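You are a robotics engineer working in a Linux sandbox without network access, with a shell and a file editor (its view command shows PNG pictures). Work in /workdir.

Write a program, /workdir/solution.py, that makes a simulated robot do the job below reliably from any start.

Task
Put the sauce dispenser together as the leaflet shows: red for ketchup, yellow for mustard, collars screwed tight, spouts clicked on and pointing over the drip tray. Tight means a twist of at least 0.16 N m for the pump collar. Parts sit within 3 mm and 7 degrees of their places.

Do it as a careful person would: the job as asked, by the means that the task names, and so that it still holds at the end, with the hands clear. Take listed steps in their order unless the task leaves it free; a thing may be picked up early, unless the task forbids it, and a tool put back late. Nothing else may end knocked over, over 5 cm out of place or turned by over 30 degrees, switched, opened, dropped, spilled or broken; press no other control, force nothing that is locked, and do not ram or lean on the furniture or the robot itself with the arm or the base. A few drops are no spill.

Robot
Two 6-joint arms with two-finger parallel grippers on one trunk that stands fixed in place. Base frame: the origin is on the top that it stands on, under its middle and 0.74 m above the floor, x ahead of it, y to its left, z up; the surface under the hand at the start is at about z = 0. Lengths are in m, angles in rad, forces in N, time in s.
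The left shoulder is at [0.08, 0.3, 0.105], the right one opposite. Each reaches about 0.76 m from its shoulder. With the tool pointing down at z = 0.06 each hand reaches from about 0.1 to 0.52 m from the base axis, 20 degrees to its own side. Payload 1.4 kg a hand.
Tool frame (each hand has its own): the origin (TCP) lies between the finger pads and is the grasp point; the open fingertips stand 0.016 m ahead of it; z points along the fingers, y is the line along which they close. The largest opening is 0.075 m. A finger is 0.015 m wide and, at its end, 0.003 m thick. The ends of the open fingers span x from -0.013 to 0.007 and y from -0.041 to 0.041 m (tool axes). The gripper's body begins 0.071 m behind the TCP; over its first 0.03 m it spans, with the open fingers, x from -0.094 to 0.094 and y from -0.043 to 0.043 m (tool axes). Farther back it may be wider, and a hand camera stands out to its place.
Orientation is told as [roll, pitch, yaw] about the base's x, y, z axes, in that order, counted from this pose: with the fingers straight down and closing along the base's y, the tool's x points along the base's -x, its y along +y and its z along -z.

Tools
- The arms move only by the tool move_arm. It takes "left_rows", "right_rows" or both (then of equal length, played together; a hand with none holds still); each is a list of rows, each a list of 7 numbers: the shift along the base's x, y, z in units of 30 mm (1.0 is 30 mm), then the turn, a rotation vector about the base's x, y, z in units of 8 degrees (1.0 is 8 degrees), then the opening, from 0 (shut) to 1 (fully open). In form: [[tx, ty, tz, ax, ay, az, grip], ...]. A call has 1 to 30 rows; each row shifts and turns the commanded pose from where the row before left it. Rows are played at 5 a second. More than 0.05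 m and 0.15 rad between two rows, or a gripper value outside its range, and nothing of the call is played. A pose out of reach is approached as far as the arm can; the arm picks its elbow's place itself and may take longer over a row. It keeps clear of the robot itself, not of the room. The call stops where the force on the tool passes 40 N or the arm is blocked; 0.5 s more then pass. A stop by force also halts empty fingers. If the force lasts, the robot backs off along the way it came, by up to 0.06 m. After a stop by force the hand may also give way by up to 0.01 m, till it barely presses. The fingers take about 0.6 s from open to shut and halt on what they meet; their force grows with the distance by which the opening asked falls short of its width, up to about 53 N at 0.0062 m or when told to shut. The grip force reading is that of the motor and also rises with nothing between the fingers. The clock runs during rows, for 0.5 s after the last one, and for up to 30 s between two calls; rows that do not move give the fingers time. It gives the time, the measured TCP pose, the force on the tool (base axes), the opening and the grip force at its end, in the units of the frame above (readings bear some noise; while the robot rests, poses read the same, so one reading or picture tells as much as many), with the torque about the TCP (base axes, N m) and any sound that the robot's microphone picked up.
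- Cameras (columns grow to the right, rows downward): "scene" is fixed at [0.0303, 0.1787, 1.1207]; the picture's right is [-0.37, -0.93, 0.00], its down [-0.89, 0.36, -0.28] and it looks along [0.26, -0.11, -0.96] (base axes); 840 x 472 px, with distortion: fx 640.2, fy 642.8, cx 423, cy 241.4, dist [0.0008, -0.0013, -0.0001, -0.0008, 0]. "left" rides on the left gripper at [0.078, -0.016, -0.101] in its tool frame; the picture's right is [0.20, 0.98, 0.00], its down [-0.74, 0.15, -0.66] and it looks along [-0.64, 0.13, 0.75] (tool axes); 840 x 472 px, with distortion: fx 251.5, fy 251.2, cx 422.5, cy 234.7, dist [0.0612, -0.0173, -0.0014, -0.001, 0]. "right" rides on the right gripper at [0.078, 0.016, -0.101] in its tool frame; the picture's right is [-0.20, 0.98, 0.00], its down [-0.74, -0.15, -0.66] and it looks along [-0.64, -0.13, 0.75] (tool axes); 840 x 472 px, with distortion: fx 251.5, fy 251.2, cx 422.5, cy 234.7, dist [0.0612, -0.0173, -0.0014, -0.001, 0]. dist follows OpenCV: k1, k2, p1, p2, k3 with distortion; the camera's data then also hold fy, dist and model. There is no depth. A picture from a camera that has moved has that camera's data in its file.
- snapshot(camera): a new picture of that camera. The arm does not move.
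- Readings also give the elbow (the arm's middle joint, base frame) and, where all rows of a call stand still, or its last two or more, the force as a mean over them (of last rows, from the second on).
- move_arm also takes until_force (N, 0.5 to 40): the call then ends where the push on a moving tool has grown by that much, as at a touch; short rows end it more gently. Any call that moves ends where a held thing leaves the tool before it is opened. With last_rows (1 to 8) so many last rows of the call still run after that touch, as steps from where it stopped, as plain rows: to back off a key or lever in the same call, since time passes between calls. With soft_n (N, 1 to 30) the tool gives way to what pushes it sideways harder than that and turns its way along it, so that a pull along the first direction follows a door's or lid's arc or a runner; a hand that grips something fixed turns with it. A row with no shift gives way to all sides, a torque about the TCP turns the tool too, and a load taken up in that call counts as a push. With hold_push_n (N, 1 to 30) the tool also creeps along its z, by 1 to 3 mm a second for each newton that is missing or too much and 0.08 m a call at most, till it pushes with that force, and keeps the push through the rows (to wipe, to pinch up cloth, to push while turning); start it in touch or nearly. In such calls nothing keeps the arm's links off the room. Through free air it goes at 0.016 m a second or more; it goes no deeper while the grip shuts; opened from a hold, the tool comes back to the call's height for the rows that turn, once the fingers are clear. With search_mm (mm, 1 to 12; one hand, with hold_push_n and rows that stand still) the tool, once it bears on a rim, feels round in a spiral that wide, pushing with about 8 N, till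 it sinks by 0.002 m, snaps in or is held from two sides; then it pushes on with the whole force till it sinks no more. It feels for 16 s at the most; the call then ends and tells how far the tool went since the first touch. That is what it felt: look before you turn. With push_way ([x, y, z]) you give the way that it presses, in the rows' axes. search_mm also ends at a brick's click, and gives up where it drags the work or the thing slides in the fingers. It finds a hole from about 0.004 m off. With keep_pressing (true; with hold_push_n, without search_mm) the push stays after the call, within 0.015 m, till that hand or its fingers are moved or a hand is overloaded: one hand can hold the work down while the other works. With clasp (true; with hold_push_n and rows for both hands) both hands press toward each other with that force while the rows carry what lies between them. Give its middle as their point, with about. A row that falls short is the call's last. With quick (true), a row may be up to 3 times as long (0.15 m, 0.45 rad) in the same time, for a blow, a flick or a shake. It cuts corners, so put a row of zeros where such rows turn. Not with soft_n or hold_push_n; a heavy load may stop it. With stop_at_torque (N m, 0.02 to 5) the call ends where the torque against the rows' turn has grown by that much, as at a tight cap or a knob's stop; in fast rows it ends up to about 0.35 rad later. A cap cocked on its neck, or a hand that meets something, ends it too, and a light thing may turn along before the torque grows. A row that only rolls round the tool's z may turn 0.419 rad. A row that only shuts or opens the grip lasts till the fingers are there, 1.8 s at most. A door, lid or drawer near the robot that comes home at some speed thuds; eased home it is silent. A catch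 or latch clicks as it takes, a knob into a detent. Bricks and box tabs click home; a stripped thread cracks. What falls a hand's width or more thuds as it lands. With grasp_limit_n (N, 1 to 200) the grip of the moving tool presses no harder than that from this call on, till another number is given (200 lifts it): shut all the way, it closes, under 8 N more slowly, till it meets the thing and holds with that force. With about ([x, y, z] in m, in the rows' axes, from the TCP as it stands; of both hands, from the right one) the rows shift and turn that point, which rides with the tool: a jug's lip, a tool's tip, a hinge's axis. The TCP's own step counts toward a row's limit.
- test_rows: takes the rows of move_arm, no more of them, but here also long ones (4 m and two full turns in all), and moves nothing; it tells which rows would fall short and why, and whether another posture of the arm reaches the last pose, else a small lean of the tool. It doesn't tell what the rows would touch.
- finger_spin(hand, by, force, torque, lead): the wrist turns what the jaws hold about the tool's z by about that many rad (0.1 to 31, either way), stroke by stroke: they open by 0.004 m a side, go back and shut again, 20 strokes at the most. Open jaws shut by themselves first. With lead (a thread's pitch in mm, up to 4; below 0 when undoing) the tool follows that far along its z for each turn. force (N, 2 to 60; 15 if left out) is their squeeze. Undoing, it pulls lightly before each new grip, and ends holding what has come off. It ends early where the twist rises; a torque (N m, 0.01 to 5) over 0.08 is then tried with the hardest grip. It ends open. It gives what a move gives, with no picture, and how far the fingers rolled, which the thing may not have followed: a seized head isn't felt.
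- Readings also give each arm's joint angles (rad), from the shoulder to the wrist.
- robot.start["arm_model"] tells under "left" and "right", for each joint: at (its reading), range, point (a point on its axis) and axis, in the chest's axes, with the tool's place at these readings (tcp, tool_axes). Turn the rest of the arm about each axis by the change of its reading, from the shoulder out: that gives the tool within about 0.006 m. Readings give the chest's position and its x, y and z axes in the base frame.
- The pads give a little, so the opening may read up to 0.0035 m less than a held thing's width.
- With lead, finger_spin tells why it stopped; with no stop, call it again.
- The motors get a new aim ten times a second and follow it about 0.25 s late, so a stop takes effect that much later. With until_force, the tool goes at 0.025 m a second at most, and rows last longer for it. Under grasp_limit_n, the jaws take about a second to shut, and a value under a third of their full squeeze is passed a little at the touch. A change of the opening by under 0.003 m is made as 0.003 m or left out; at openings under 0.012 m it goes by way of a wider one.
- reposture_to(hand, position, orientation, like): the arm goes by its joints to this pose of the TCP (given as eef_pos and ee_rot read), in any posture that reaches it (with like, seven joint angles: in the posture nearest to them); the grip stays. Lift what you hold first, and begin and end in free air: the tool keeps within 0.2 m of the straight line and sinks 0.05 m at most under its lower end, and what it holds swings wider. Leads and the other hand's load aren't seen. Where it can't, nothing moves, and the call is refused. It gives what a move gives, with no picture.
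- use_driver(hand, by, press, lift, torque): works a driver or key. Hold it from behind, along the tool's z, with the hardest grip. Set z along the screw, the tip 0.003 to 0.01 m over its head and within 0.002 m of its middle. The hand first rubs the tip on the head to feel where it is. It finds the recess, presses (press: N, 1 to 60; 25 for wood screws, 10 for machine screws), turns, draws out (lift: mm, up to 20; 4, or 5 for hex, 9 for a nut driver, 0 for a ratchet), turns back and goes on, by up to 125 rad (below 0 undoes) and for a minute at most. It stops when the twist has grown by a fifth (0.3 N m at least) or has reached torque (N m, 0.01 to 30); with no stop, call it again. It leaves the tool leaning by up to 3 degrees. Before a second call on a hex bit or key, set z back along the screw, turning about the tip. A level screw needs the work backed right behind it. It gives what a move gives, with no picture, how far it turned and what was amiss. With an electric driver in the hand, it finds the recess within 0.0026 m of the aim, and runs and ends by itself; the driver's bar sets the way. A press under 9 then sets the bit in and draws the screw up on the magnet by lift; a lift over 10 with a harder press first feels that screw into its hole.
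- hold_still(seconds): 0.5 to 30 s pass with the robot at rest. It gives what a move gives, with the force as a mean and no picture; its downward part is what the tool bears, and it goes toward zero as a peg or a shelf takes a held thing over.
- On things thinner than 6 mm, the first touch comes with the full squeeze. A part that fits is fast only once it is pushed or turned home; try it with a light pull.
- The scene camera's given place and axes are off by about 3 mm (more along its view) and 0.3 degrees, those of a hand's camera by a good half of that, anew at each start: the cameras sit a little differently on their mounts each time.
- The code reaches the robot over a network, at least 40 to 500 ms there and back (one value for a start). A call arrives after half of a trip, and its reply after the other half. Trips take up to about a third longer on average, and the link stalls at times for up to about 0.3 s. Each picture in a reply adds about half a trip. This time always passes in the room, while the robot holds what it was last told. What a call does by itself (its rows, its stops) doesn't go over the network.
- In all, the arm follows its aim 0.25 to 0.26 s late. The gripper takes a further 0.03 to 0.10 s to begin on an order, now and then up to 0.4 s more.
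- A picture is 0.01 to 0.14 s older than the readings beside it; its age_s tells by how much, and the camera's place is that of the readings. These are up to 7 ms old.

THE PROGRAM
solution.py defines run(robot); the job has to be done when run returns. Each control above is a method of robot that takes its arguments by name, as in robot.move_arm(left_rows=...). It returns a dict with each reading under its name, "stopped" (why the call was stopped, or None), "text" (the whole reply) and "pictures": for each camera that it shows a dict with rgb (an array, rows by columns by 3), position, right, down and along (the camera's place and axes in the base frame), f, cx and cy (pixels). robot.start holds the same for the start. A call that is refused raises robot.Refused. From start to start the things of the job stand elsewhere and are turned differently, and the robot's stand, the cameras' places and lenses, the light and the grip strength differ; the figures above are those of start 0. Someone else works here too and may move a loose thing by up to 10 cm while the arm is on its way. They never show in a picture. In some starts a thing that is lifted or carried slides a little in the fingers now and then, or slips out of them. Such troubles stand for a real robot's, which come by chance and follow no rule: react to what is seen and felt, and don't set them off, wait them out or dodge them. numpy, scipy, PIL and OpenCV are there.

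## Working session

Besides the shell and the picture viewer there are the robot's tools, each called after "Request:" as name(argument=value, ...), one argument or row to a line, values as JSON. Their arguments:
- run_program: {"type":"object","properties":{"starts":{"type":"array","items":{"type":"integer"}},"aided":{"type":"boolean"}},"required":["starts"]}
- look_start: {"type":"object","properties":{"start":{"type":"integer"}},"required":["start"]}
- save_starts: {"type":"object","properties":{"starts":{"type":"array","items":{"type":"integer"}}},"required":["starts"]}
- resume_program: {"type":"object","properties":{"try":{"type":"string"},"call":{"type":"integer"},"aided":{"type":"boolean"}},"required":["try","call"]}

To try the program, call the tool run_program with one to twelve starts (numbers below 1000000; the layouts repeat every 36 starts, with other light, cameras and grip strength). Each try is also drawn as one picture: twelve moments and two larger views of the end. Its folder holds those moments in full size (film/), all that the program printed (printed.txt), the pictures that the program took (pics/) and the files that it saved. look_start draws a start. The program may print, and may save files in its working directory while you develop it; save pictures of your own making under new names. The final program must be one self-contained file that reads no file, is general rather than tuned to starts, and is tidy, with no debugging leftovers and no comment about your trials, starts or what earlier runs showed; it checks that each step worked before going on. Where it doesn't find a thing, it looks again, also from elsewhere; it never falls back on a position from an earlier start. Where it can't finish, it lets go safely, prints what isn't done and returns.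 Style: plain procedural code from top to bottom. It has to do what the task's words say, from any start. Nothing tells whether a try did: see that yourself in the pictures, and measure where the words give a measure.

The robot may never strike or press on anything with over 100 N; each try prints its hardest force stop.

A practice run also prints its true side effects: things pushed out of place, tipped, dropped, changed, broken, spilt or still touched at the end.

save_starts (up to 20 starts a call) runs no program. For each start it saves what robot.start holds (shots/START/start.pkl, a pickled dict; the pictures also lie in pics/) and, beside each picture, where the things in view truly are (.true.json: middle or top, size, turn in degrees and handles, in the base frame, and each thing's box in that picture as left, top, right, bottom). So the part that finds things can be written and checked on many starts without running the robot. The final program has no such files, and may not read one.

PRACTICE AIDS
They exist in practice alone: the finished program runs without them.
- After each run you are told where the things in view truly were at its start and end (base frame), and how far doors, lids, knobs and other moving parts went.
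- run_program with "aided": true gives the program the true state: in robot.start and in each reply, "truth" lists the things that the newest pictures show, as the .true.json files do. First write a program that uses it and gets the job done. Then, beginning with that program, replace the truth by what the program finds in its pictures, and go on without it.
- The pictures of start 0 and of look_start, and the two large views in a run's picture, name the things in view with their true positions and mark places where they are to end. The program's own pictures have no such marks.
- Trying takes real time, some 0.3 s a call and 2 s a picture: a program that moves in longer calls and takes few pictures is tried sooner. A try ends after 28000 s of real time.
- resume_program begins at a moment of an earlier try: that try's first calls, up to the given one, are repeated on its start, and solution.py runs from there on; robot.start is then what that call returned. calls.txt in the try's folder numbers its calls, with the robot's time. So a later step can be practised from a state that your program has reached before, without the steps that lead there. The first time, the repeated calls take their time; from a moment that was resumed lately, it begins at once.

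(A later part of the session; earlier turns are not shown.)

View /workdir/v/a.png

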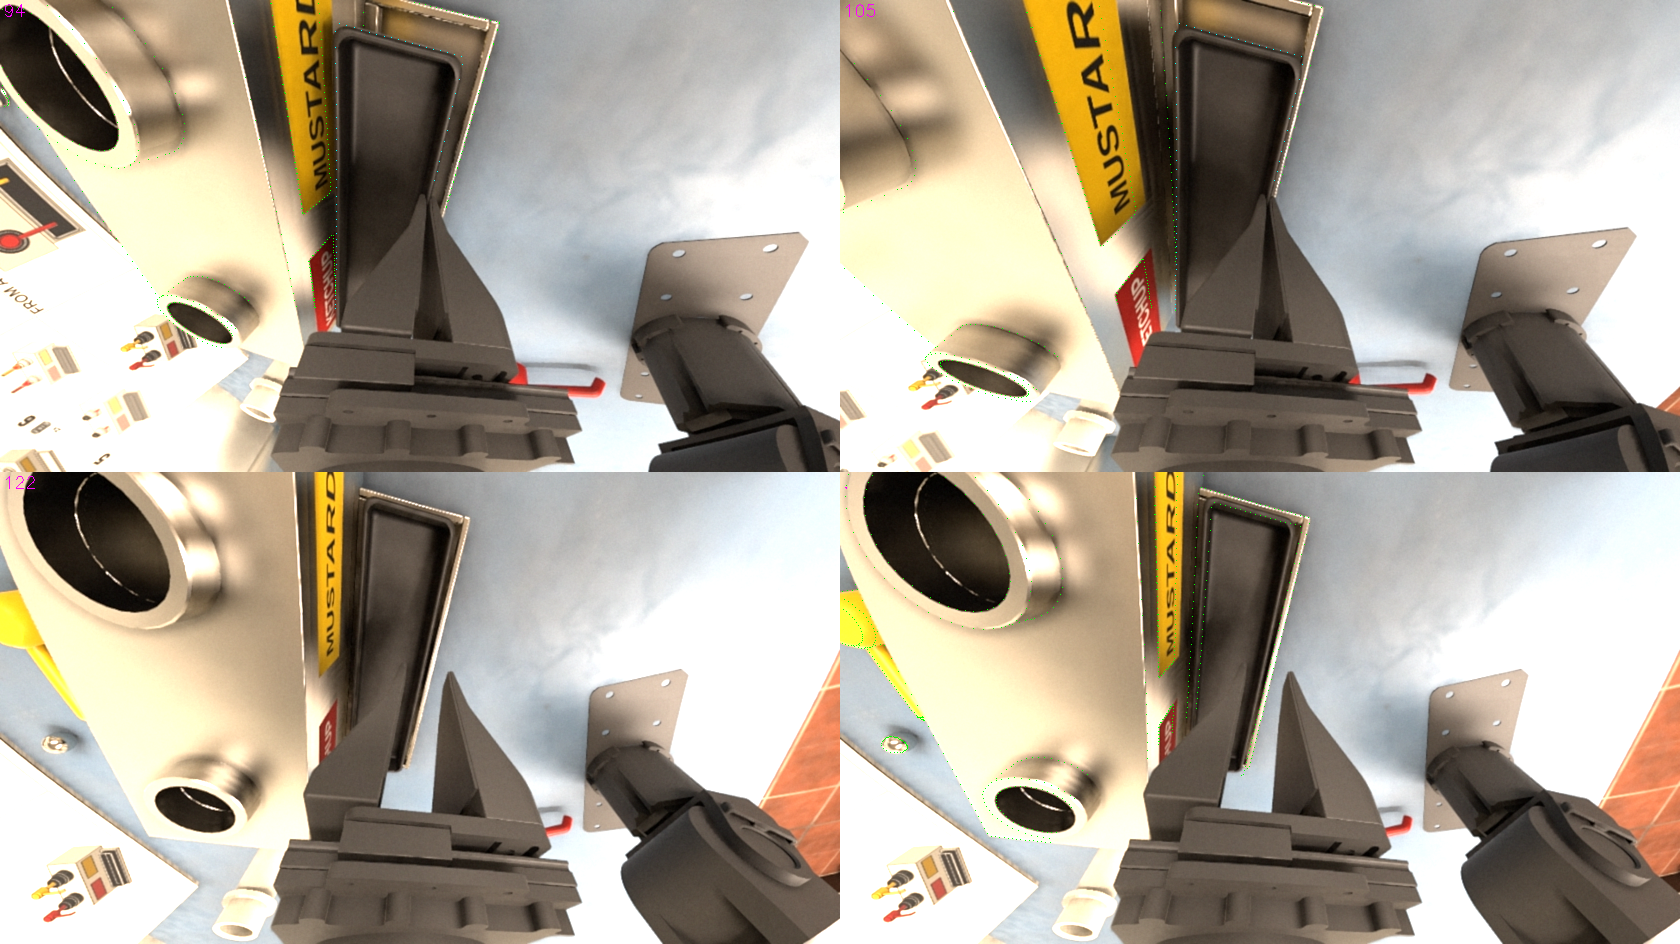

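```bash
cd /workdir && wc -l src/* && grep -n "^def " src/j_handle* && sed -n 440,640p src/j_handle*
```

```text
    74 src/a_head.py
   175 src/b_shapes.py
   111 src/c_arm.py
   165 src/d_motion.py
   251 src/e_sight.py
   151 src/f_plan.py
   321 src/g_find.py
   130 src/h_calib.py
   240 src/i_grasp.py
   781 src/j_handle.py
   184 src/k_job.py
  2583 total
9:def need(condition, trouble):
14:def go_to(hand, tool):
24:def ready_fingers(hand, opening, force=200):
32:def add_slack(view, correction):
40:def look_alikes(thing):
49:def see_loose(hand, thing, within, lift=1.5):
90:def holding(hand):
94:def fit_held(view):
113:def check_held(view, just_lifted=False):
132:def touch_table(hand):
145:def squeezed(hand, thing, hold):
154:def lift_clear(hand):
161:def close_in(hand, goal):
172:def pick(plan):
204:def sink(hand, done):
221:def back_off(hand):
225:def let_go(hand):
237:def set_down(hand, spot):
252:def put_aside(hand):
269:def drag_nearer(thing):
305:def seat_of(kind, place):
309:def over_place(place, height):
314:def fitted(kind, place):
318:def past_held(view):
326:def take_bearings(hand, place, but=None):
345:def find_rod(view, place):
354:def mouth_of(kind, place):
362:def sinking_slope(hand):
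368:def line_up(hand, place, goal, capture):
404:def search(hand, width):
410:def come_down(hand, place, goal, capture):
419:def enter(hand, place, view, mouth, depth, capture):
456:def lower(hand, goal):
471:def push_command(hand, point, force):
476:def lay_in(hand, place):
525:def lean_back(hand, seat, in_hand):
532:def click_on(hand, place):
547:def check_dropped(hand, thing, place):
560:def check_seated(hand, thing, place):
575:def fit(hand, place):
616:def plan_strokes(collar, place):
633:def is_tight(hand, hold, idle):
651:def screw_down(place):
714:def views_onto(part):
731:def measure_aim(spout):
745:def turn_spout(spout, angle):
773:def aim_spouts():
            search(hand, 4)
            entered = inside() and norm(thing.T[:2, 3] - mouth[:2, 3]) < 9 * MM
            log("  searched", entered, (thing.T[:3, 3] - mouth[:3, 3]) / MM, rel_err(thing))  #DEV
        if entered:
            return aim * [1, 1, 0]
        true = met + errors
        odds *= 0.1 + ramp(norm(true[:, :2], axis=1) / capture, 0.6, 1.2)
        weights = odds / (1 + (true[:, 2] / (0.9 * MM)) ** 2) ** 3
        likely = random.choice(errors, 400, p=weights / weights.sum())
        chances = (norm(likely[:, None, :2] - likely[:, :2], axis=2) < capture).sum(1)
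        aim = -np.r_[likely[chances.argmax(), :2], likely[:, 2].mean()].clip(-6 * MM, 6 * MM)
        glide(hand, shift(z=16 * MM) @ tool_now(hand))
        check_held(take_bearings(hand, place))
    raise Setback(f"the {thing.kind} won't go into its place")


def lower(hand, goal):
    """Lowers the held part to the goal in short steps. Gives how far above it the part is stopped."""
    thing = S.held[hand]
    for _ in range(12):
        height = thing.T[2, 3] - goal[2, 3]
        step = min(height, 12 * MM)
        if height < 1.5 * MM:
            break
        glide(hand, shift(z=height - step) @ goal @ inv(thing.in_hand), 5 * MM)
        if thing.T[2, 3] - goal[2, 3] > height - 0.3 * step:
            break
    log("  lowered", (thing.T[:3, 3] - goal[:3, 3]) / MM, S.reply[hand + "_force"])  #DEV
    return thing.T[2, 3] - goal[2, 3]


def push_command(hand, point, force):
    """The change of the joint commands that makes a point of the tool push down with the force."""
    return -force * jacobian(hand, point)[2] / STIFFNESS


def lay_in(hand, place):
    """Dips the tray's corner by the fingers into the recess, and lays the tray down from there, feeling for the walls.

    It is in once walls stop it at both ends.
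    """
    tray = S.held[hand]
    side = np.sign(inv(tray.in_hand)[0, 3])

    def spot_now():
        corner = tray_corner(side)
        return (inv(dipped(side, [0, 0, 0], 0, 0) @ corner) @ tray.T @ corner)[:3, 3] * [side, -1, 1] / MM

    def move(spot, *slant):
        moved = glide(hand, dipped(side, spot, *slant) @ inv(tray.in_hand), 3 * MM)
        log("  slid", moved, np.round(spot, 1), slant, spot_now().round(1), (difference(inv(S.dispenser.T) @ tray.T, np.eye(4))[3:] / DEG).round(1), S.reply[hand + "_force"])  #DEV
        return moved

    def slide(spot, axis, wall, *slant):
        """Slides the corner along an axis toward the wall expected there. Gives where it is stopped, if it is."""
        spot, way = list(spot), np.sign(wall - spot[axis])
        for spot[axis] in np.arange(spot[axis], wall + 20 * way, 5 * way):
            if not move(spot, *slant):
                break
            lag, early = way * (spot[axis] - spot_now()[axis]), way * (wall - spot_now()[axis]) - 4
            if lag > 9 + 0.7 * np.clip(early, 0, 10):  # well short of the wall, it is more likely friction
                return spot_now()[axis]
        return None

    rolls = np.array([12, 9, 6])
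    roll = max(rolls[np.isfinite(strain(hand, dipped(side, [0, 3, 5], 5, rolls) @ inv(tray.in_hand), 0, tray))], default=3)
    for x, y in ([-9, -4], [-16, -7], [-16, -1]):
        come_down(hand, place, dipped(side, [x, y, PARTS["tray"].entry / MM], 5, roll), PARTS["tray"].capture)
        D.sunk = []  #DEV
        sink(hand, lambda: spot_now()[2] < -4)
        mark("slid", look(hand)), log("  touch", D.sunk, spot_now().round(1), rel_err(tray), brief(truth_of(tray)))  #DEV
        floor = spot_now()[2] - 1.5
        near = slide([x, y, floor], 0, 3, 5, roll)
        floor = min(floor, spot_now()[2])
        front = near and slide([near - 3.5, y, floor], 1, 2.5, -2, roll)
        far = front and slide([near - 3.5, front, floor], 0, near - 6, -2.5, 0)
        log("  walls", near, front, far)  #DEV
        if far and near - far < 12:
            move([(near + far) / 2 + 2, front - 3.5, floor - 2], -2, 0)  # to the middle, with both ends kept down
            return
        glide(hand, shift(z=25 * MM) @ tool_now(hand))
        check_held(take_bearings(hand, place))
    raise Setback("the tray won't go into its recess")


def lean_back(hand, seat, in_hand):
    """Leans a fitted spout back before it is let go: its weight rights the rod from there, but not from a lean to the front."""
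    for _ in range(2):
        glide(hand, seat @ shift(y=3 * MM) @ turn("x", -3 * DEG) @ inv(in_hand), 4 * MM)
    log("  leant", difference(tool_now(hand) @ in_hand, seat) / [MM, MM, MM, DEG, DEG, DEG], S.reply[hand + "_force"])  #DEV


def click_on(hand, place):
    """Presses the spout straight down, harder and harder, till it clicks."""
    spout, snaps = S.held[hand], S.snaps
    for force in (3, 6, 9, 12, 15, 18, 21, 25, 29):
        resync(hand)
        goal = joints_for(hand, over_place(place, spout.T[2, 3] - 3 * MM) @ inv(spout.in_hand))
        send(hand, leading(hand, [goal]) + push_command(hand, spout.in_hand[:3, 3], force))
        log("  press", force, S.reply[hand + "_force"], round(spout.T[2, 3] / MM, 1), (difference(spout.T, over_place(place, 0))[[0, 1, 3, 4]] / [MM, MM, DEG, DEG]).round(1))  #DEV
        if S.snaps > snaps:
            break
    relax(hand)
    need(S.snaps > snaps, "the spout doesn't click on")
    lean_back(hand, over_place(place, PARTS["spout"].seat), spout.in_hand)


def check_dropped(hand, thing, place):
    """Looks, if need be from elsewhere, whether the barrel stands with a free mouth after a part was dropped into it."""
    barrel = fitted("barrel", place)
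    for view in islice(chain([take_bearings(hand, place)], views_onto(barrel)), 5):
        match = refine(view, [barrel], barrel.T, [0.5] * 6, reaches=(2, 2))[1]
        log("  mouth", round(match, 2), D.bear)  #DEV
        mark("seated", view)  #DEV
        if match > 0.4:
            return
    lose(thing)
    raise Setback(f"the {thing.kind} didn't drop into the barrel")


def check_seated(hand, thing, place):
    """Looks whether the part that was let go is in its place."""
    view = take_bearings(hand, place)
    thing.T = over_place(place, PARTS[thing.kind].seat + 9 * MM * (thing.kind == "collar"))
    find_nozzle(view, thing)
    start, (tilt, most) = thing.T, {"collar": (5, 6), "tray": (1.5, 4.5 + len(S.failed))}.get(thing.kind, (2, 4))
    match = fit_near(view, thing, start, start, [1.5, 1.5, 3, tilt, tilt, 2 if thing.kind in HEADINGS else 0.01])
    off = difference(thing.T, start)
    log("  seated", round(match, 2), off / [MM, MM, MM, DEG, DEG, DEG], D.bear, brief(truth_of(thing)))  #DEV
    mark("seated", view)  #DEV
    rise = (apply(thing.T, POINTS[thing.kind]) - apply(start, POINTS[thing.kind]))[:, 2].max()
    sunk = off[2] < -4 * MM and thing.kind != "tray"
    need(match > 0.5 and norm(off[:2]) < 4 * MM and rise < most * MM and not sunk, f"the {thing.kind} isn't in its place")


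def fit(hand, place):
    thing = S.held[hand]
    how = PARTS[thing.kind]
    go_to(hand, over_place(place, approach_height(thing.kind)) @ inv(thing.in_hand))
    view = take_bearings(hand, place)
    if thing.kind != "ball":
        check_held(view)
    if thing.kind == "collar":
        find_rod(view, place)
    mark("high", view)  #DEV
    if thing.kind == "tray":
        lay_in(hand, place)
    elif thing.kind == "ball":
        come_down(hand, place, over_place(place, how.entry), how.capture)
    else:
        aim = enter(hand, place, view, mouth_of(thing.kind, place), 6.5 * MM, how.capture)
        if thing.kind == "collar":
            aim = enter(hand, place, view, over_place(place, BARREL_MOUTH), 5 * MM, 0.8 * MM)
        need(lower(hand, shift(*aim) @ over_place(place, how.release)) < 8 * MM, f"the {thing.kind} jams")
    if thing.kind == "spout":
        click_on(hand, place)
    thuds = S.thuds
    let_go(hand)
    if thing.kind == "spring" and S.thuds > thuds:  # its short drop into the barrel is silent
        lose(thing)
        raise Setback("the spring fell beside the barrel")
    if thing.kind in SHINY:
        thing.T = over_place(place, how.seat)
        check_dropped(hand, thing, place)
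    else:
        check_seated(hand, thing, place)
    if thing.kind != "collar":
        thing.T = over_place(place, how.seat)
    thing.state, thing.place, thing.seat = "fitted", place, inv(S.dispenser.T) @ thing.T


# ---------------------------------------------------------------- screwing a collar down

SCREW_OPENING, PITCH = 68 * MM, 3 * MM


def plan_strokes(collar, place):
    """The hand, the hold and the angles about the neck that give a long stroke."""
    angles, best = np.arange(-360, 360, 5) * DEG, None
    low, high = (S.dispenser.T @ seat_of("collar", place) @ shift(z=z) @ turn("z", angles[:72]) for z in (0, 11 * MM))
    for hand in SIDE:
        for hold in PARTS["collar"].holds[::2]:
            cost = np.max([strain(hand, tools, SCREW_OPENING, collar) for tools in (low @ hold, high @ hold)], axis=0)
            cost = np.tile(cost, 2)
            for count in (25, 21, 17, 13, 9, 6):
                worst = np.lib.stride_tricks.sliding_window_view(cost, count).max(1)
                total = worst.min() + 25 / count + 0.5 * np.arccos(-hold[2, 2]) ** 2
                if np.isfinite(total) and (best is None or total < best.cost):
                    best = SimpleNamespace(cost=total, hand=hand, hold=hold, angles=angles[worst.argmin():][:count])
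    need(best, "no hand can turn the collar")
    return best


def is_tight(hand, hold, idle):
    """Twists the collar with the full grip. True if it resists well beyond the idle torque of a free stroke."""
    set_grip(hand, 0)
    for _ in range(5):
        before = tool_now(hand)
        neck = shift(*(before @ inv(hold))[:3, 3])
        resync(hand)
        if not send(hand, leading(hand, joints_for(hand, neck @ turn("z", [-0.055]) @ inv(neck) @ before))):
```

```bash
cd /workdir && cat src/a_head.py src/d_motion.py && sed -n 1,120p src/i_grasp.py
```

```text
"""Assembles the sauce dispenser in the leaflet's order.

Poses are 4x4 matrices in a frame whose z = 0 is the table top. The scene camera maps
the table, the hand cameras calibrate the arms on that map, and every part is then
picked, lined up over its place by sight, fitted and checked.
"""
from itertools import chain, combinations, islice
from types import SimpleNamespace

import cv2
import numpy as np
from scipy import ndimage
from scipy.linalg import block_diag
from scipy.spatial.transform import Rotation

MM, DEG = 0.001, np.pi / 180
SIDE, OTHER = {"left": 1.0, "right": -1.0}, {"left": "right", "right": "left"}
S = SimpleNamespace()  # all that the program knows about the robot and the table


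# ---------------------------------------------------------------- geometry

def shift(x=0.0, y=0.0, z=0.0):
    T = np.tile(np.eye(4), np.broadcast(x, y, z).shape + (1, 1))
    T[..., 0, 3], T[..., 1, 3], T[..., 2, 3] = x, y, z
    return T


def turn(axis, angle):
    i, j = {"x": (1, 2), "y": (2, 0), "z": (0, 1)}[axis]
    T = np.tile(np.eye(4), np.shape(angle) + (1, 1))
    T[..., i, i] = T[..., j, j] = np.cos(angle)
    T[..., j, i], T[..., i, j] = np.sin(angle), -np.sin(angle)
    return T


def pose(place, axes):
    T = shift(*place)
    T[:3, :3] = axes
    return T


def apply(T, points):
    return points @ np.swapaxes(T[..., :3, :3], -1, -2) + (T[..., None, :3, 3] if T.ndim > 2 else T[:3, 3])


def nudged(T, step):
    """T shifted by step[:3] and turned about its own origin by step[3:], in the outer axes."""
    return pose(T[:3, 3] + step[:3], cv2.Rodrigues(np.array(step[3:], float))[0] @ T[:3, :3])


def difference(T, origin):
    """The step that nudges origin to T."""
    return np.r_[T[:3, 3] - origin[:3, 3], Rotation.from_matrix(T[:3, :3] @ origin[:3, :3].T).as_rotvec()]


def axes_along(direction):
    z = direction / norm(direction)
    x = np.cross([0, 1, 0] if abs(z[1]) < 0.9 else [1, 0, 0], z)
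    x /= norm(x)
    return np.array([x, np.cross(z, x), z]).T


def heading(T):
    return np.arctan2(T[1, 0], T[0, 0])


def leaning(T):
    return np.arccos(np.clip(T[2, 2], -1, 1))


inv, norm = np.linalg.inv, np.linalg.norm
DOWN = turn("y", np.pi)


# ---------------------------------------------------------------- moving

def read_pose(reply, hand):
    axes = Rotation.from_euler("xyz", reply[hand + "_ee_rot"]).as_matrix()
    return pose(reply[hand + "_eef_pos"], axes) @ DOWN


def take_readings(reply):
    S.reply = reply
    S.snaps += "snap" in reply["text"] or "click" in reply["text"]
    S.thuds += "thud" in reply["text"]
    for hand in SIDE:
        S.q[hand] = solve_joints(hand, read_pose(reply, hand))
        S.opening[hand] = reply[hand + "_opening"]
        if S.held[hand]:
            S.held[hand].T = tool_now(hand) @ S.held[hand].in_hand


def begin(robot):
    S.robot, S.snaps, S.thuds, S.scene_error, S.room = robot, 0, 0, np.zeros(6), np.ones(MAP_SIZE)
    S.things, S.missing, S.ghosts, S.failed = [], [new_thing(*wanted) for wanted in WANTED], [], []
    S.dispenser = S.missing[0]
    S.q, S.opening, S.held, S.synced = {}, {}, dict.fromkeys(SIDE), dict.fromkeys(SIDE, False)
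    S.grip = dict.fromkeys(SIDE, 1.0)
    S.kick = {hand: np.array([KICK, KICK]) for hand in SIDE}
    S.calibration = {hand: np.zeros(15) for hand in SIDE}
    S.slack = {hand: np.eye(4) for hand in SIDE}  # what the last picture showed of an arm's remaining error
    take_readings(robot.start)
    S.home, S.command = dict(S.q), dict(S.q)
    S.mount = {hand: inv(read_pose(robot.start, hand)) @ camera_pose(robot.start["pictures"][hand]) for hand in SIDE}


def tool_now(hand):
    return tool_at(hand, S.q[hand])


def rows_through(hand, commands):
    """Rows of move_arm that take the commanded joint angles through the given ones."""
    rows, before = [], S.command[hand]
    for q in np.clip(commands, JOINT_LOW + 0.004, JOINT_HIGH - 0.004):
        for count in range(1, 200):
            poses = links(hand, np.linspace(before, q, count + 1))[-1]
            shifts = np.diff(poses[:, :3, 3], axis=0)
            turns = Rotation.from_matrix(poses[1:, :3, :3] @ np.swapaxes(poses[:-1, :3, :3], 1, 2)).as_rotvec()
            if norm(shifts, axis=1).max() < 0.048 and norm(turns, axis=1).max() < 0.145:
                break
        rows += np.c_[shifts / 0.03, turns / (8 * DEG), [S.grip[hand]] * count].tolist()
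        before = q
    S.command[hand] = before
    return rows


def send(hand, commands, **options):
    """Plays joint commands. False if the call was cut short; the command is then no longer known."""
    rows = rows_through(hand, commands)
    for k in range(0, len(rows), 30):
        take_readings(S.robot.move_arm(**{hand + "_rows": rows[k:k + 30]}, **options))
        astray = k + 30 >= len(rows) and abs(S.q[hand] - S.command[hand]).max() > 0.35
        if S.reply["stopped"] or "would meet" in S.reply["text"] or astray:
            S.command, S.synced = dict(S.q), dict.fromkeys(SIDE, False)
            return False
    return True


def resync(hand):
    """Where the command isn't known: commands the pose that the hand has."""
    if S.synced[hand]:
        return
    q = np.clip(S.q[hand], JOINT_LOW + 0.05, JOINT_HIGH - 0.05)
    T = links(hand, q)[-1]
    angles = Rotation.from_matrix((T @ inv(DOWN))[:3, :3]).as_euler("xyz")
    try:
        take_readings(S.robot.reposture_to(hand=hand, position=T[:3, 3].tolist(), orientation=angles.tolist(),
                                           like=S.reply[hand + "_joint angles"]))
    except S.robot.Refused:
        return
    S.command[hand], S.synced[hand] = q, True


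def leading(hand, path):
    """Commands for a path of joint readings, each leading its joint by the friction."""
    before, lead, commands = S.q[hand], np.zeros(6), []
    for q in path:
        moving = abs(q - before) > 2.5e-3
        lead = np.where(moving, np.sign(q - before) * FRICTION, lead)
        before = np.where(moving, q, before)
        commands.append(q + lead)
    return np.array(commands + commands[-1:]) + DROOP


def follow(hand, path):
    """Moves along a path of joint readings. The last command lies where friction holds the joints best."""
    resync(hand)
    return send(hand, [*leading(hand, path), path[-1] + DROOP])


def relax(hand):
    resync(hand)
    send(hand, [S.q[hand] + DROOP])


def line_to(hand, goal, step=12 * MM):
    """Joint readings along the straight line to the goal, or None if it leaves the arm's reach."""
    start = tool_now(hand)
    whole = difference(goal, start)
    count = int(max(norm(whole[:3]) / step, norm(whole[3:]) / (6 * step))) + 1
    path = joints_for(hand, np.array([nudged(start, whole * min(k / (count - 0.6), 1)) for k in range(1, count + 1)]))
    return path if joint_room(path).min() > -0.03 else None


def glide(hand, goal, step=12 * MM):
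    path = line_to(hand, goal, step)
    return path is not None and follow(hand, path)


def pulse(hand, steps):
    """Jogs joints by small steps: a short command past their stiction, then back to rest."""
    resync(hand)
    start, way = S.q[hand], np.sign(steps)
    which = (way > 0).astype(int), np.arange(6)
    rest = start + DROOP + steps
    send(hand, [rest + way * S.kick[hand][which], rest])
    short = (start + steps - S.q[hand]) * way
    S.kick[hand][which] = np.clip(S.kick[hand][which] + np.clip(0.8 * short, -4e-3, 4e-3), 0.6 * KICK, 1.6 * KICK)


JOINT_SETS = [list(joints) for n in (1, 2, 3, 4) for joints in combinations(range(6), n)]


def trim(hand, goal, point, weights):
    """Brings a point of the tool nearer to where the goal pose has it, by the joints that do so most surely.

    weights (6x6) says how much each part of the error matters.
    """
    J = weights @ jacobian(hand, point)
    wanted = weights @ difference(goal @ shift(*point), tool_now(hand) @ shift(*point))
    options = []
    for joints in JOINT_SETS:
        steps = np.zeros(6)
        steps[joints] = np.linalg.lstsq(J[:, joints], wanted, rcond=None)[0]
        scatter = norm(J, axis=0) * (steps != 0) * (JUMP + 0.2 * abs(steps))
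        options.append((norm(J @ steps - wanted) ** 2 + 0.5 * scatter @ scatter, steps))
    steps = min(options, key=lambda option: option[0])[1]
    pulse(hand, steps * min(1, 0.03 / abs(steps).max()))


def settle(hand, goal, within=1.5 * MM, tries=6):
    """Brings the tool to the goal by its readings. Gives by how much it misses it."""
    weights = np.diag([1, 1, 1, 0.03, 0.03, 0.03])
    for attempt in range(tries + 1):
        miss = norm(weights @ difference(goal, tool_now(hand)))
        if miss < within * (1 + 0.15 * attempt) or attempt == tries:
            return miss
        S.synced[hand] &= attempt != 3
        if miss > 9 * MM:
            glide(hand, goal)
        else:
            trim(hand, goal, np.zeros(3), weights)


def set_grip(hand, opening, force=200):
    S.grip[hand] = float(np.clip(opening / FULL_OPENING, 0, 1))
    take_readings(S.robot.move_arm(**{hand + "_rows": [[0.0] * 6 + [S.grip[hand]]] * 2}, grasp_limit_n=force))



# ---------------------------------------------------------------- choosing grasps

TILTS = np.arange(-57, 91, 3) * DEG
BACK_OFF, LIFT = 45 * MM, 35 * MM


def spins(step, first=0, end=360):
    return turn("z", np.arange(first, end, step) * DEG)


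def grips(places, tilts=TILTS, pad=(1, 0, 8)):
    """Tool poses with the pad on each place (a frame on the part, closing along its y), at each tilt."""
    tools = turn("y", -tilts) @ DOWN @ shift(*np.multiply(pad, -MM))
    return (np.reshape(places, (-1, 1, 4, 4)) @ tools).reshape(-1, 4, 4)


def part(kind, width, holds, alike, seat, entry, release, capture, force=200, slop=(1.5, 0.7, 1.5, 0.5, 2, 0.01), room=30):
    """How a part is handled.

    holds: tool poses in its frame. alike: the turns that leave it as it is.
    seat, entry, release: the height of its foot when it is home, where it meets its place, and where it is let go.
    capture: how far off it may be and still go in. slop: how it may shift and turn in the grip.
    room: by how much the fingers open beyond its width, unless the place is cramped.
    """
    others = hand_balls("left", width * MM)[2 * len(FINGER_BALLS):]
    holds = holds[(distance_to(kind, apply(holds, others[:, :3])) - others[:, 3]).min(1) > 0]
    return kind, SimpleNamespace(width=width * MM, wide=min((width + room) * MM, FULL_OPENING), narrow=(width + 12) * MM,
                                 holds=holds, alike=alike, seat=seat * MM, entry=entry * MM, release=release * MM,
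                                 capture=capture * MM, force=force, slop=slop)


ROUND = spins(6)
TRAY_HOLDS = grips([shift(0, -23 * MM, 19 * MM) @ spin @ shift(x * MM) for spin in spins(180) for x in (-30, -45, -60, -75)]
                   + [shift(93 * MM, 0, 19 * MM) @ spin for spin in spins(180, 90)], TILTS[TILTS > -16 * DEG])
SPOUT_HOLDS = grips(shift(z=14 * MM) @ np.r_[spins(10, 50, 131), spins(10, 250, 291)], TILTS[TILTS > -37 * DEG])
SPOUT_HOLDS = SPOUT_HOLDS[distance_to("spout", apply(SPOUT_HOLDS, hand_balls("left", 36 * MM)[:, :3])).min(1) > 1.5 * MM]
BESIDE_NOZZLE = shift(z=7.5 * MM) @ turn("z", np.array([20, 160, 195, 345]) * DEG)
RIGHTING_HOLDS = np.r_[grips(BESIDE_NOZZLE[:2], np.array([-39, -42, -129, -132]) * DEG, (1, 0, 11)),  # for a toppled spout
                       grips(BESIDE_NOZZLE[2:], np.array([132, 135, 138]) * DEG, (1, 0, 11)),
                       grips(shift(z=9 * MM) @ spins(180, 90), np.arange(150, 211, 15) * DEG)]
COLLAR_HOLDS = np.r_[grips(shift(z=34 * MM)), grips(shift(z=9 * MM), np.r_[120:151:3, -150:-119:3] * DEG)]  # the latter turn it over
BALL_TURNS = (ROUND[:, None] @ shift(z=9.5 * MM) @ turn("y", -TILTS[TILTS > -37 * DEG]) @ shift(z=-9.5 * MM)).reshape(-1, 4, 4)
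PARTS = dict([
    part("tray", 2, TRAY_HOLDS, spins(180), 4, 13, 5, 2.5, slop=(1.5, 0.7, 1.5, 2, 2, 0.7), room=20),
    part("barrel", 36, grips(shift(z=93 * MM)), ROUND, 29, 104, 31, 2.4),
    part("ball", 19, grips(shift(z=9.5 * MM), np.zeros(1), (1, 0, 9.5)), BALL_TURNS, 33.5, 128, 132.5, 4, force=25, room=22),
    part("spring", 26, grips(shift(z=32 * MM)), ROUND, 55, 126, 108, 1.1, slop=(2, 1, 2, 1, 1, 0.01)),
    part("plunger", 13, grips(shift(z=68 * MM)), ROUND, 95, 126, 97, 2.4),
    part("collar", 47.4, COLLAR_HOLDS, ROUND, 92, 139, 102, 2.2),
    part("spout", 34, SPOUT_HOLDS, spins(360), 163, 175, 164, 1.5, slop=(1.5, 0.7, 1.5, 0.5, 2, 2)),
])
BARREL_MOUTH = 110 * MM  # the height of the collar's foot where its bore meets the barrel
ROD_TOP = PARTS["spout"].entry


def approach_height(kind):
    """Where a part's foot comes to before it goes down to its place; a collar has to clear the rod."""
    return (ROD_TOP if kind == "collar" else PARTS[kind].entry) + 16 * MM


def strain(hand, tools, opening, skip):
    """How awkward each tool pose is; infinite where the hand can't go."""
    q = joints_for(hand, tools)
    room, cost = joint_room(q), np.full(len(tools), np.inf)
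    can = room > 0.035
    if can.any():
        gap = clearance(hand, q[can], opening, skip, at_work=True)
        reach = norm(tools[can, :2, 3] - base_of(hand)[:2], axis=1)
        awkward = 0.03 / room[can] + 0.006 / (np.maximum(gap, 0) + 0.003) + 0.3 * q[can, 4] ** 2 + 0.05 * q[can, 5] ** 2 + reach ** 2
        awkward += 2 * ramp(-q[can, 2], -0.68, -0.5)  # a nearly stretched arm can't be placed finely
        blind = gap_to_things(apply(tools[can], np.linspace(0.3, 0.9, 8)[:, None] * S.mount[hand][:3, 3]), 0, skip).min(1) < 0
        cost[can] = np.where(gap > -4 * MM, awkward + 4 * ramp(-gap, 0, 4 * MM) + 4 * blind, np.inf)
    return cost


def stand_offs(hand, tools, opening, skip):
    """For each tool pose, where the hand best waits before closing in (back along its fingers, or above), and the strain there."""
    back, above = tools @ shift(z=-BACK_OFF), shift(z=BACK_OFF) @ tools
    costs = strain(hand, back, opening, skip), strain(hand, above, opening, skip) + 0.5
    return np.where((costs[0] <= costs[1])[:, None, None], back, above), np.minimum(*costs)


def stand_off(hand, tool, skip=None):
    return stand_offs(hand, tool[None], S.opening[hand], skip)[0][0]


def ways_to_hold(hand, thing, T, rise, holds):
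    """For each hold of the thing at pose T: the cost of its best version, and that tool pose.

    The hand must also be able to back off, and to lift the thing by rise.
    """
    how = PARTS[thing.kind]
    tools = (T @ how.alike[:, None] @ holds).reshape(-1, 4, 4)
    cost = 0.5 * np.arccos(-tools[:, 2, 2].clip(-1, 1)) ** 2
    for failed in S.failed:
        cost += (failed.hand == hand) * (np.minimum(*[norm(tools - T, axis=(1, 2)) for T in (failed.take, failed.put)]) < 0.45)

    def strain_with(opening):
        total = strain(hand, tools, opening, thing)
        can = np.isfinite(total)
        total[can] += strain(hand, shift(z=rise) @ tools[can], how.width, thing) + stand_offs(hand, tools[can], opening, thing)[1]
        return total / 2

    wide = strain_with(how.wide)
    cost = (cost + (wide if wide.min() < 3 else np.minimum(wide, strain_with(how.narrow) + 2))).reshape(len(how.alike), -1)
    best = cost.argmin(0), np.arange(cost.shape[1])
    off_centre = norm(holds[:, :2, 3], axis=1) ** 2 * 100 * (thing.kind == "tray")
    return cost[best] + off_centre, tools.reshape(*cost.shape, 4, 4)[best]


def opening_at(hand, thing, tool):
    how = PARTS[thing.kind]
    wide, narrow = (strain(hand, tool[None], opening, thing)[0] for opening in (how.wide, how.narrow))
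    return how.narrow if wide > narrow + 2 else how.wide


def options(thing, T, rise=LIFT):
    holds = RIGHTING_HOLDS if thing.kind == "spout" and lying(thing.T) else PARTS[thing.kind].holds
```

```bash
cd /workdir && cat src/e_sight.py && cat t8.py && grep -n "tray" src/b_shapes.py
```

```text
# ---------------------------------------------------------------- pictures

FINGER_HULLS = [np.array(points) * MM for points in (
    [[7, 0, 16], [7, 3, 16], [-4, 0, 15], [-4, 3, 15], [8, 0, -15], [8, 7, -15], [-22, 0, -15], [-22, 7, -15]],
    [[8, 0, -15], [8, 7, -15], [-22, 0, -15], [-22, 7, -15], [8, 25, -53], [8, 26, -70], [8, 0, -70], [-55, 0, -70],
     [-55, 26, -70]])]
BODY_HULL = corners(box([-94, -48, -110], [8, 48, -63]))


def camera_pose(picture):
    axes = np.array([picture["right"], picture["down"], picture["along"]]).T
    return pose(picture["position"], Rotation.from_matrix(axes).as_matrix())


def project(view, points):
    p = (points - view.T[:3, 3]) @ view.T[:3, :3]
    xy = p[..., :2] / np.maximum(p[..., 2:], 1e-3)
    x, y = xy[..., 0], xy[..., 1]
    k1, k2, p1, p2, k3 = view.dist
    r2 = np.minimum(x * x + y * y, 4.2)
    scale = 1 + r2 * (k1 + r2 * (k2 + r2 * k3))
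    bent = np.stack([x * scale + 2 * p1 * x * y + p2 * (r2 + 2 * x * x),
                     y * scale + p1 * (r2 + 2 * y * y) + 2 * p2 * x * y], -1)
    return np.clip(bent * view.f + view.centre, -3000, 3000)


def depth_in(view, points):
    return (points - view.T[:3, 3]) @ view.T[:3, 2]


def at_pixels(image, pixels, outside=0):
    x, y = np.round(pixels[..., 0]).astype(int), np.round(pixels[..., 1]).astype(int)
    inside = (x >= 2) & (y >= 2) & (x < image.shape[1] - 2) & (y < image.shape[0] - 2)
    return np.where(inside, image[y * inside, x * inside], outside)


def paint(mask, pixels, value=1):
    cv2.fillConvexPoly(mask, cv2.convexHull(np.round(pixels * 16).astype(np.int32)), value, shift=4)


def robot_mask(view):
    """The pixels that the robot may cover."""
    mask = np.zeros(view.image.shape[:2], np.uint8)
    groups = [(TRUNK_BALLS[:, :3], TRUNK_BALLS[:, 3])]
    for hand in SIDE:
        centres, radii = arm_balls(hand, S.q[hand], hand_balls(hand, S.opening[hand]))
        if hand == view.camera:
            tool = view.T @ inv(nudged(S.mount[hand], S.calibration[hand][9:]))
            fingers = [(hull + [0, S.opening[hand] / 2, 0]) * [1, s, 1] for hull in FINGER_HULLS for s in (-1, 1)]
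            for hull in fingers + [BODY_HULL]:
                paint(mask, project(view, apply(tool, hull)))
            centres, radii = centres[:6], radii[:6]
        else:
            radii = radii + np.where(np.arange(len(radii)) < ARM_BALL_COUNT, 15, 8) * MM
        groups.append((centres, radii))
        plate = base_of(hand) + CORNERS * [0.04, 0.105, 0.002]
        if depth_in(view, plate).min() > 0.02:
            paint(mask, project(view, plate))
    for centres, radii in groups:
        for centre, radius in zip(centres - view.T[:3, 3], radii):
            if centre @ view.T[:3, 2] > 1.2 * radius:
                rim = CIRCLE[::3] @ axes_along(centre).T * radius / np.sqrt(1 - (radius / norm(centre)) ** 2)
                paint(mask, project(view, view.T[:3, 3] + centre + rim))
    return cv2.dilate(mask, np.ones((3, 3) if view.camera == "scene" else (7, 7))) > 0


def view_of(camera, picture):
    view = SimpleNamespace(camera=camera, image=cv2.GaussianBlur(picture["rgb"].astype(np.float32), (0, 0), 0.6),
                           f=np.array([picture["f"], picture.get("fy", picture["f"])]),
                           centre=np.array([picture["cx"], picture["cy"]]), dist=picture.get("dist", np.zeros(5)),
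                           given=camera_pose(picture), tones=None)
    if camera == "scene":
        view.T = nudged(view.given, S.scene_error)
    else:
        view.q = S.q[camera] = solve_joints(camera, view.given @ inv(S.mount[camera]))
        view.T = camera_at(camera, view.q, S.calibration[camera])
        if S.held[camera]:
            S.held[camera].T = tool_now(camera) @ S.held[camera].in_hand
    view.robot = robot_mask(view)
    view.n = D.n  #DEV
    return view


def look(camera):
    return view_of(camera, S.robot.snapshot(camera=camera)["pictures"][camera])


# ---------------------------------------------------------------- fitting shapes to edges

SWELL = {"spring": 1.0}  # by how many pixels a whole outline may look wider or narrower; a quarter for the rest
TRUST = 0.1  # neighbouring edge points err alike, so each counts for this much of a measurement
SHINY = ("ball", "spring")  # these mirror their surroundings and show few true edges


def in_the_way(view, points, but):
    """Which points other things hide."""
    eye, hidden = view.T[:3, 3], np.zeros(len(points), bool)
    rays = (points - eye) / norm(points - eye, axis=1, keepdims=True)
    for thing in S.things:
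        near = norm(np.cross(rays, middle_of(thing) - eye), axis=1) < RADIUS[thing.kind]
        if thing is not but and near.any():
            back = inv(thing.T)
            hidden[near] |= hides(thing.kind, apply(back, points[near]), apply(back, eye))
    return hidden


def edge_offsets(view, pixels, normals, reach, outermost):
    """Along each normal: the distance to the likeliest edge in the picture, and its strength."""
    pitch = 0.5 if reach <= 6 else 1.0
    along = np.arange(-reach - 1, reach + 1.01, pitch)
    profile = 0
    for side in (-1, 0, 1):
        grid = ((pixels + side * normals[:, ::-1] * [1, -1])[:, None] + along[:, None] * normals[:, None]).astype(np.float32)
        profile = profile + cv2.remap(view.image, grid, None, cv2.INTER_LINEAR, borderMode=cv2.BORDER_REPLICATE) / 3
    slope = norm(profile[:, 2:] - profile[:, :-2], axis=2) / (2 * pitch)
    before, here, after, along = slope[:, :-2], slope[:, 1:-1], slope[:, 2:], along[2:-2]
    merit = ((here >= before) & (here > after)) * np.sqrt(here)
    merit = np.minimum(merit, 3) * np.exp(along / 2 / reach) if outermost else merit * np.exp(-(along / reach) ** 2)
    best = np.arange(len(pixels)), merit.argmax(1)
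    a, b, c = before[best], here[best], after[best]
    return along[best[1]] + pitch * np.clip(0.5 * (a - c) / np.minimum(a - 2 * b + c, -1e-6), -0.5, 0.5), b * (merit[best] > 0)


def sharp_edges(kind, points, steps, eye):
    """Of a part's edges, those with something farther off behind them: its silhouette, and the near inside of the tray's rim."""
    across = np.cross(steps, points - eye)
    sides = (points - eye) @ (across / norm(across, axis=1, keepdims=True)).T
    sharp = np.minimum(sides.max(0), -sides.min(0)) < 0.3 * MM
    if kind == "tray":
        inner = (abs(points[:, :2]) < POINTS[kind].max(0)[:2] - MM).all(1)
        sharp = np.where(inner, across[:, 2] * np.cross(steps, points)[:, 2] < 0, sharp)
    return sharp


def edge_terms(view, thing, pivot, reach):
    """For the thing's visible edges: how they move as it shifts and turns about the pivot, and where the picture has them."""
    eye = apply(inv(thing.T), view.T[:3, 3])
    local, steps = outline(thing.kind, eye)
    points = apply(thing.T, local)
    pixels = project(view, points)
    seen = ~at_pixels(view.robot, pixels, True)
    if seen.sum() < 8:
        return None
    tangents = (project(view, points + 0.1 * steps @ thing.T[:3, :3].T) - pixels) * 10
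    length = norm(tangents, axis=1) + 1e-9
    normals = tangents[:, ::-1] * [1, -1] / length[:, None]
    normals *= np.sign(((pixels - pixels.mean(0)) * normals).sum(1, keepdims=True))
    if thing.kind in ("tray", *SHINY):
        seen &= sharp_edges(thing.kind, local, steps, eye)
    seen[seen] = ~hides(thing.kind, local[seen], eye)
    seen[seen] = ~in_the_way(view, points[seen], thing)
    if seen.sum() < 8:
        return None
    points, pixels, normals = points[seen], pixels[seen], normals[seen]
    pull = np.stack([((project(view, points + 1e-5 * e) - pixels) * normals).sum(1) / 1e-5 for e in np.eye(3)], 1)
    offsets, strength = edge_offsets(view, pixels, normals, reach, thing.kind in SHINY)
    return SimpleNamespace(J=np.c_[pull, np.cross(points - pivot, pull)], offsets=offsets, strength=strength,
                           points=points, pixels=pixels, normals=normals, spacing=np.minimum(length[seen] / 3, 1))


def all_edges(view, things, pivot, reach):
    found = [terms for terms in (edge_terms(view, thing, pivot, reach) for thing in things) if terms]
    return found and SimpleNamespace(**{name: np.concatenate([getattr(t, name) for t in found]) for name in vars(found[0])})


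def edge_scorer(view, things):
    """The things' visible edge points, and a function that rates pixels for them by the edges that the picture has near there."""
    terms = all_edges(view, things, np.zeros(3), 2)
    if not terms:
        return np.zeros((0, 3)), lambda pixels: pixels.sum((-1, -2))
    dx, dy = (cv2.Sobel(view.image, -1, *d) / 8 for d in ((1, 0), (0, 1)))
    maps = [cv2.GaussianBlur(np.minimum(norm(dx * np.cos(a) + dy * np.sin(a), axis=2), 8), (0, 0), 3) for a in np.arange(4) * np.pi / 4]
    maps = np.array([m - across for m, across in zip(maps, maps[2:] + maps[:2])]) * ~view.robot
    bins = np.round(np.arctan2(terms.normals[::2, 1], terms.normals[::2, 0]) * 4 / np.pi).astype(int) % 4

    def rate(pixels):
        x, y = np.moveaxis(np.clip(pixels, 0, np.array(maps.shape[:0:-1]) - 1).astype(int), -1, 0)
        return maps[bins, y, x] @ terms.spacing[::2]

    return terms.points[::2], rate


def confirmed(found):
    """The share of the expected edges that the picture shows."""
    return sum(t.spacing @ ((abs(t.offsets) < 0.9) & (t.strength > 2.5)) for t in found) / (1 + sum(t.spacing.sum() for t in found))


def robust(terms, residuals, reach):
    return terms.spacing * np.minimum(terms.strength / 8, 1) ** 2 / 0.6 ** 2 / (1 + (residuals / (0.35 * reach)) ** 2) ** 2


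def refine(view, things, frame, doubt, start=np.zeros(6), reaches=(5, 3, 2, 2)):
    """The motion that lays the things, moved as one, over the picture's edges.

    doubt is the spread of its shift (mm) and turn (degrees) in the frame's axes, about the
    frame's origin. Also gives the share of the expected edges that the picture then confirms.
    """
    axes = np.kron(np.eye(2), frame[:3, :3])
    swell = SWELL.get(things[0].kind, 0.25)
    belief = block_diag(axes @ np.diag(np.multiply(doubt, [MM] * 3 + [DEG] * 3) ** -2) @ axes.T, swell ** -2)
    moved, x, match = SimpleNamespace(**vars(view)), np.array(start), 0.0
    for reach in reaches:
        moved.T = frame @ inv(nudged(frame, x)) @ view.T
        terms = all_edges(moved, things, frame[:3, 3], reach)
        if not terms:
            break
        J, step = np.c_[terms.J, np.ones(len(terms.J))], np.zeros(7)
        for _ in range(4):
            weighted = J.T * robust(terms, terms.offsets - J @ step, reach) * TRUST
            step = np.linalg.solve(weighted @ J + belief, weighted @ terms.offsets - belief @ np.r_[x, 0])
        terms.offsets -= np.clip(step[6], -2 * swell, 2 * swell)
        x, match = x + step[:6], confirmed([terms])
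    return nudged(frame, x) @ inv(frame), match


def likely_starts(view, things, frame, doubt):
    """Of many motions within about twice the doubt, some unlike ones that lay the things over edges."""
    points, rate = edge_scorer(view, things)
    spread = np.where(np.greater(doubt, 1), doubt, 0) * ([2 * MM] * 3 + [2 * DEG] * 3)
    steps = np.random.default_rng(0).normal(size=(4000, 6)) * spread @ np.kron(np.eye(2), frame[:3, :3].T)

    def pixels_after(steps):
        return project(view, points + steps[:, None, :3] + np.cross(steps[:, None, 3:], points - frame[:3, 3]))

    merits = np.concatenate([rate(pixels_after(some)) for some in np.split(steps, 20)])
    steps = steps[np.argsort(-merits)[:150 if len(points) else 0]]
    pixels, chosen = pixels_after(steps), []
    for k in range(len(steps)):
        if len(chosen) < 8 and all(norm(pixels[k] - pixels[other], axis=1).mean() > 5 for other in chosen):
            chosen.append(k)
    return steps[chosen]


def refit(view, things, frame, doubt, start, enough=0.65, reaches=(7, 4, 2, 2)):
    """refine(), but where the fit is poor it is tried again from other starts."""
    fits = [refine(view, things, frame, doubt, start, reaches)]
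    if fits[0][1] < enough:
        fits += [refine(view, things, frame, np.multiply(doubt, 2), other, reaches) for other in likely_starts(view, things, frame, doubt)]
        log("    refit", things[0].kind, np.round([fit[1] for fit in fits], 2))  #DEV
    best = max(fits, key=lambda fit: fit[1])
    return best if best[1] > fits[0][1] + 0.05 else fits[0]


def fit_near(view, thing, nominal, frame, doubt, enough=0.55):
    """Fits the thing to the picture, from where it is believed to be and drawn toward the nominal pose."""
    start = difference(thing.T @ inv(nominal) @ frame, frame)
    thing.T = nominal
    motion, match = refit(view, [thing], frame, doubt, start, enough)
    thing.T = motion @ nominal
    return match
"""Tray seatedness test on logged views."""
from show import *
import sys
def hyp(view,tray):
    flat=S.dispenser.T@seat_of('tray','front'); out=[]
    ends=[shift(x=s*93*MM)@turn('y',s*2*DEG)@shift(x=-s*96*MM) for s in (-1,1)]
    for T in [np.eye(4)]+ends:
        tray.T=flat@T
        motion,match=refine(view,[tray],flat,[1.5,1.5,.5,.3,.15,.6],reaches=(5,3,2,2))
        out.append(match)
    tray.T=flat
    motion,match=refine(view,[tray],flat,[1.5,1.5,3,1,2,.6],reaches=(7,5,3,2,2)); d=difference(motion,np.eye(4)) 
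    d=difference(inv(flat)@motion@flat,np.eye(4))/[MM,MM,MM,DEG,DEG,DEG]
    return out,match,d
for run in sys.argv[1:]:
    run=os.path.basename(run); lg=logof(run)
    for m in lg['views']:
        if m['tag'] not in('seated','dropped','high','again','aim') or m['camera']=='scene': continue
        v=restore(run,lg,m); tray=next((t for t in S.things if t.kind=='tray' and (t.state=='fitted' or m['tag']=='seated' and on_dispenser(t))),None)
        if not tray: continue
        e=edge_terms(v,tray,tray.T[:3,3],2)
        if not e: continue
        eye=apply(inv(S.dispenser.T@PLACES['front']),v.T[:3,3]); loc=apply(inv(tray.T),e.points)
        if e.spacing.sum()<40: continue
        o,match,d=hyp(v,tray); tz=[t['centre'][2] for t in m['truth'] or [] if t['name']=='drip tray']
        print(run[4:],m['n'],m['tag'],tz,'eye',(eye*1000).round().astype(int),'len',int(e.spacing.sum()),'x',int(loc[:,0].min()*1000),int(loc[:,0].max()*1000),np.round(o,2),round(match,2),d.round(1))
32:    "tray": [box([-93.6, -23.6, 2.5], [93.6, 23.6, 22]), rim(92, 22, 22)],
```

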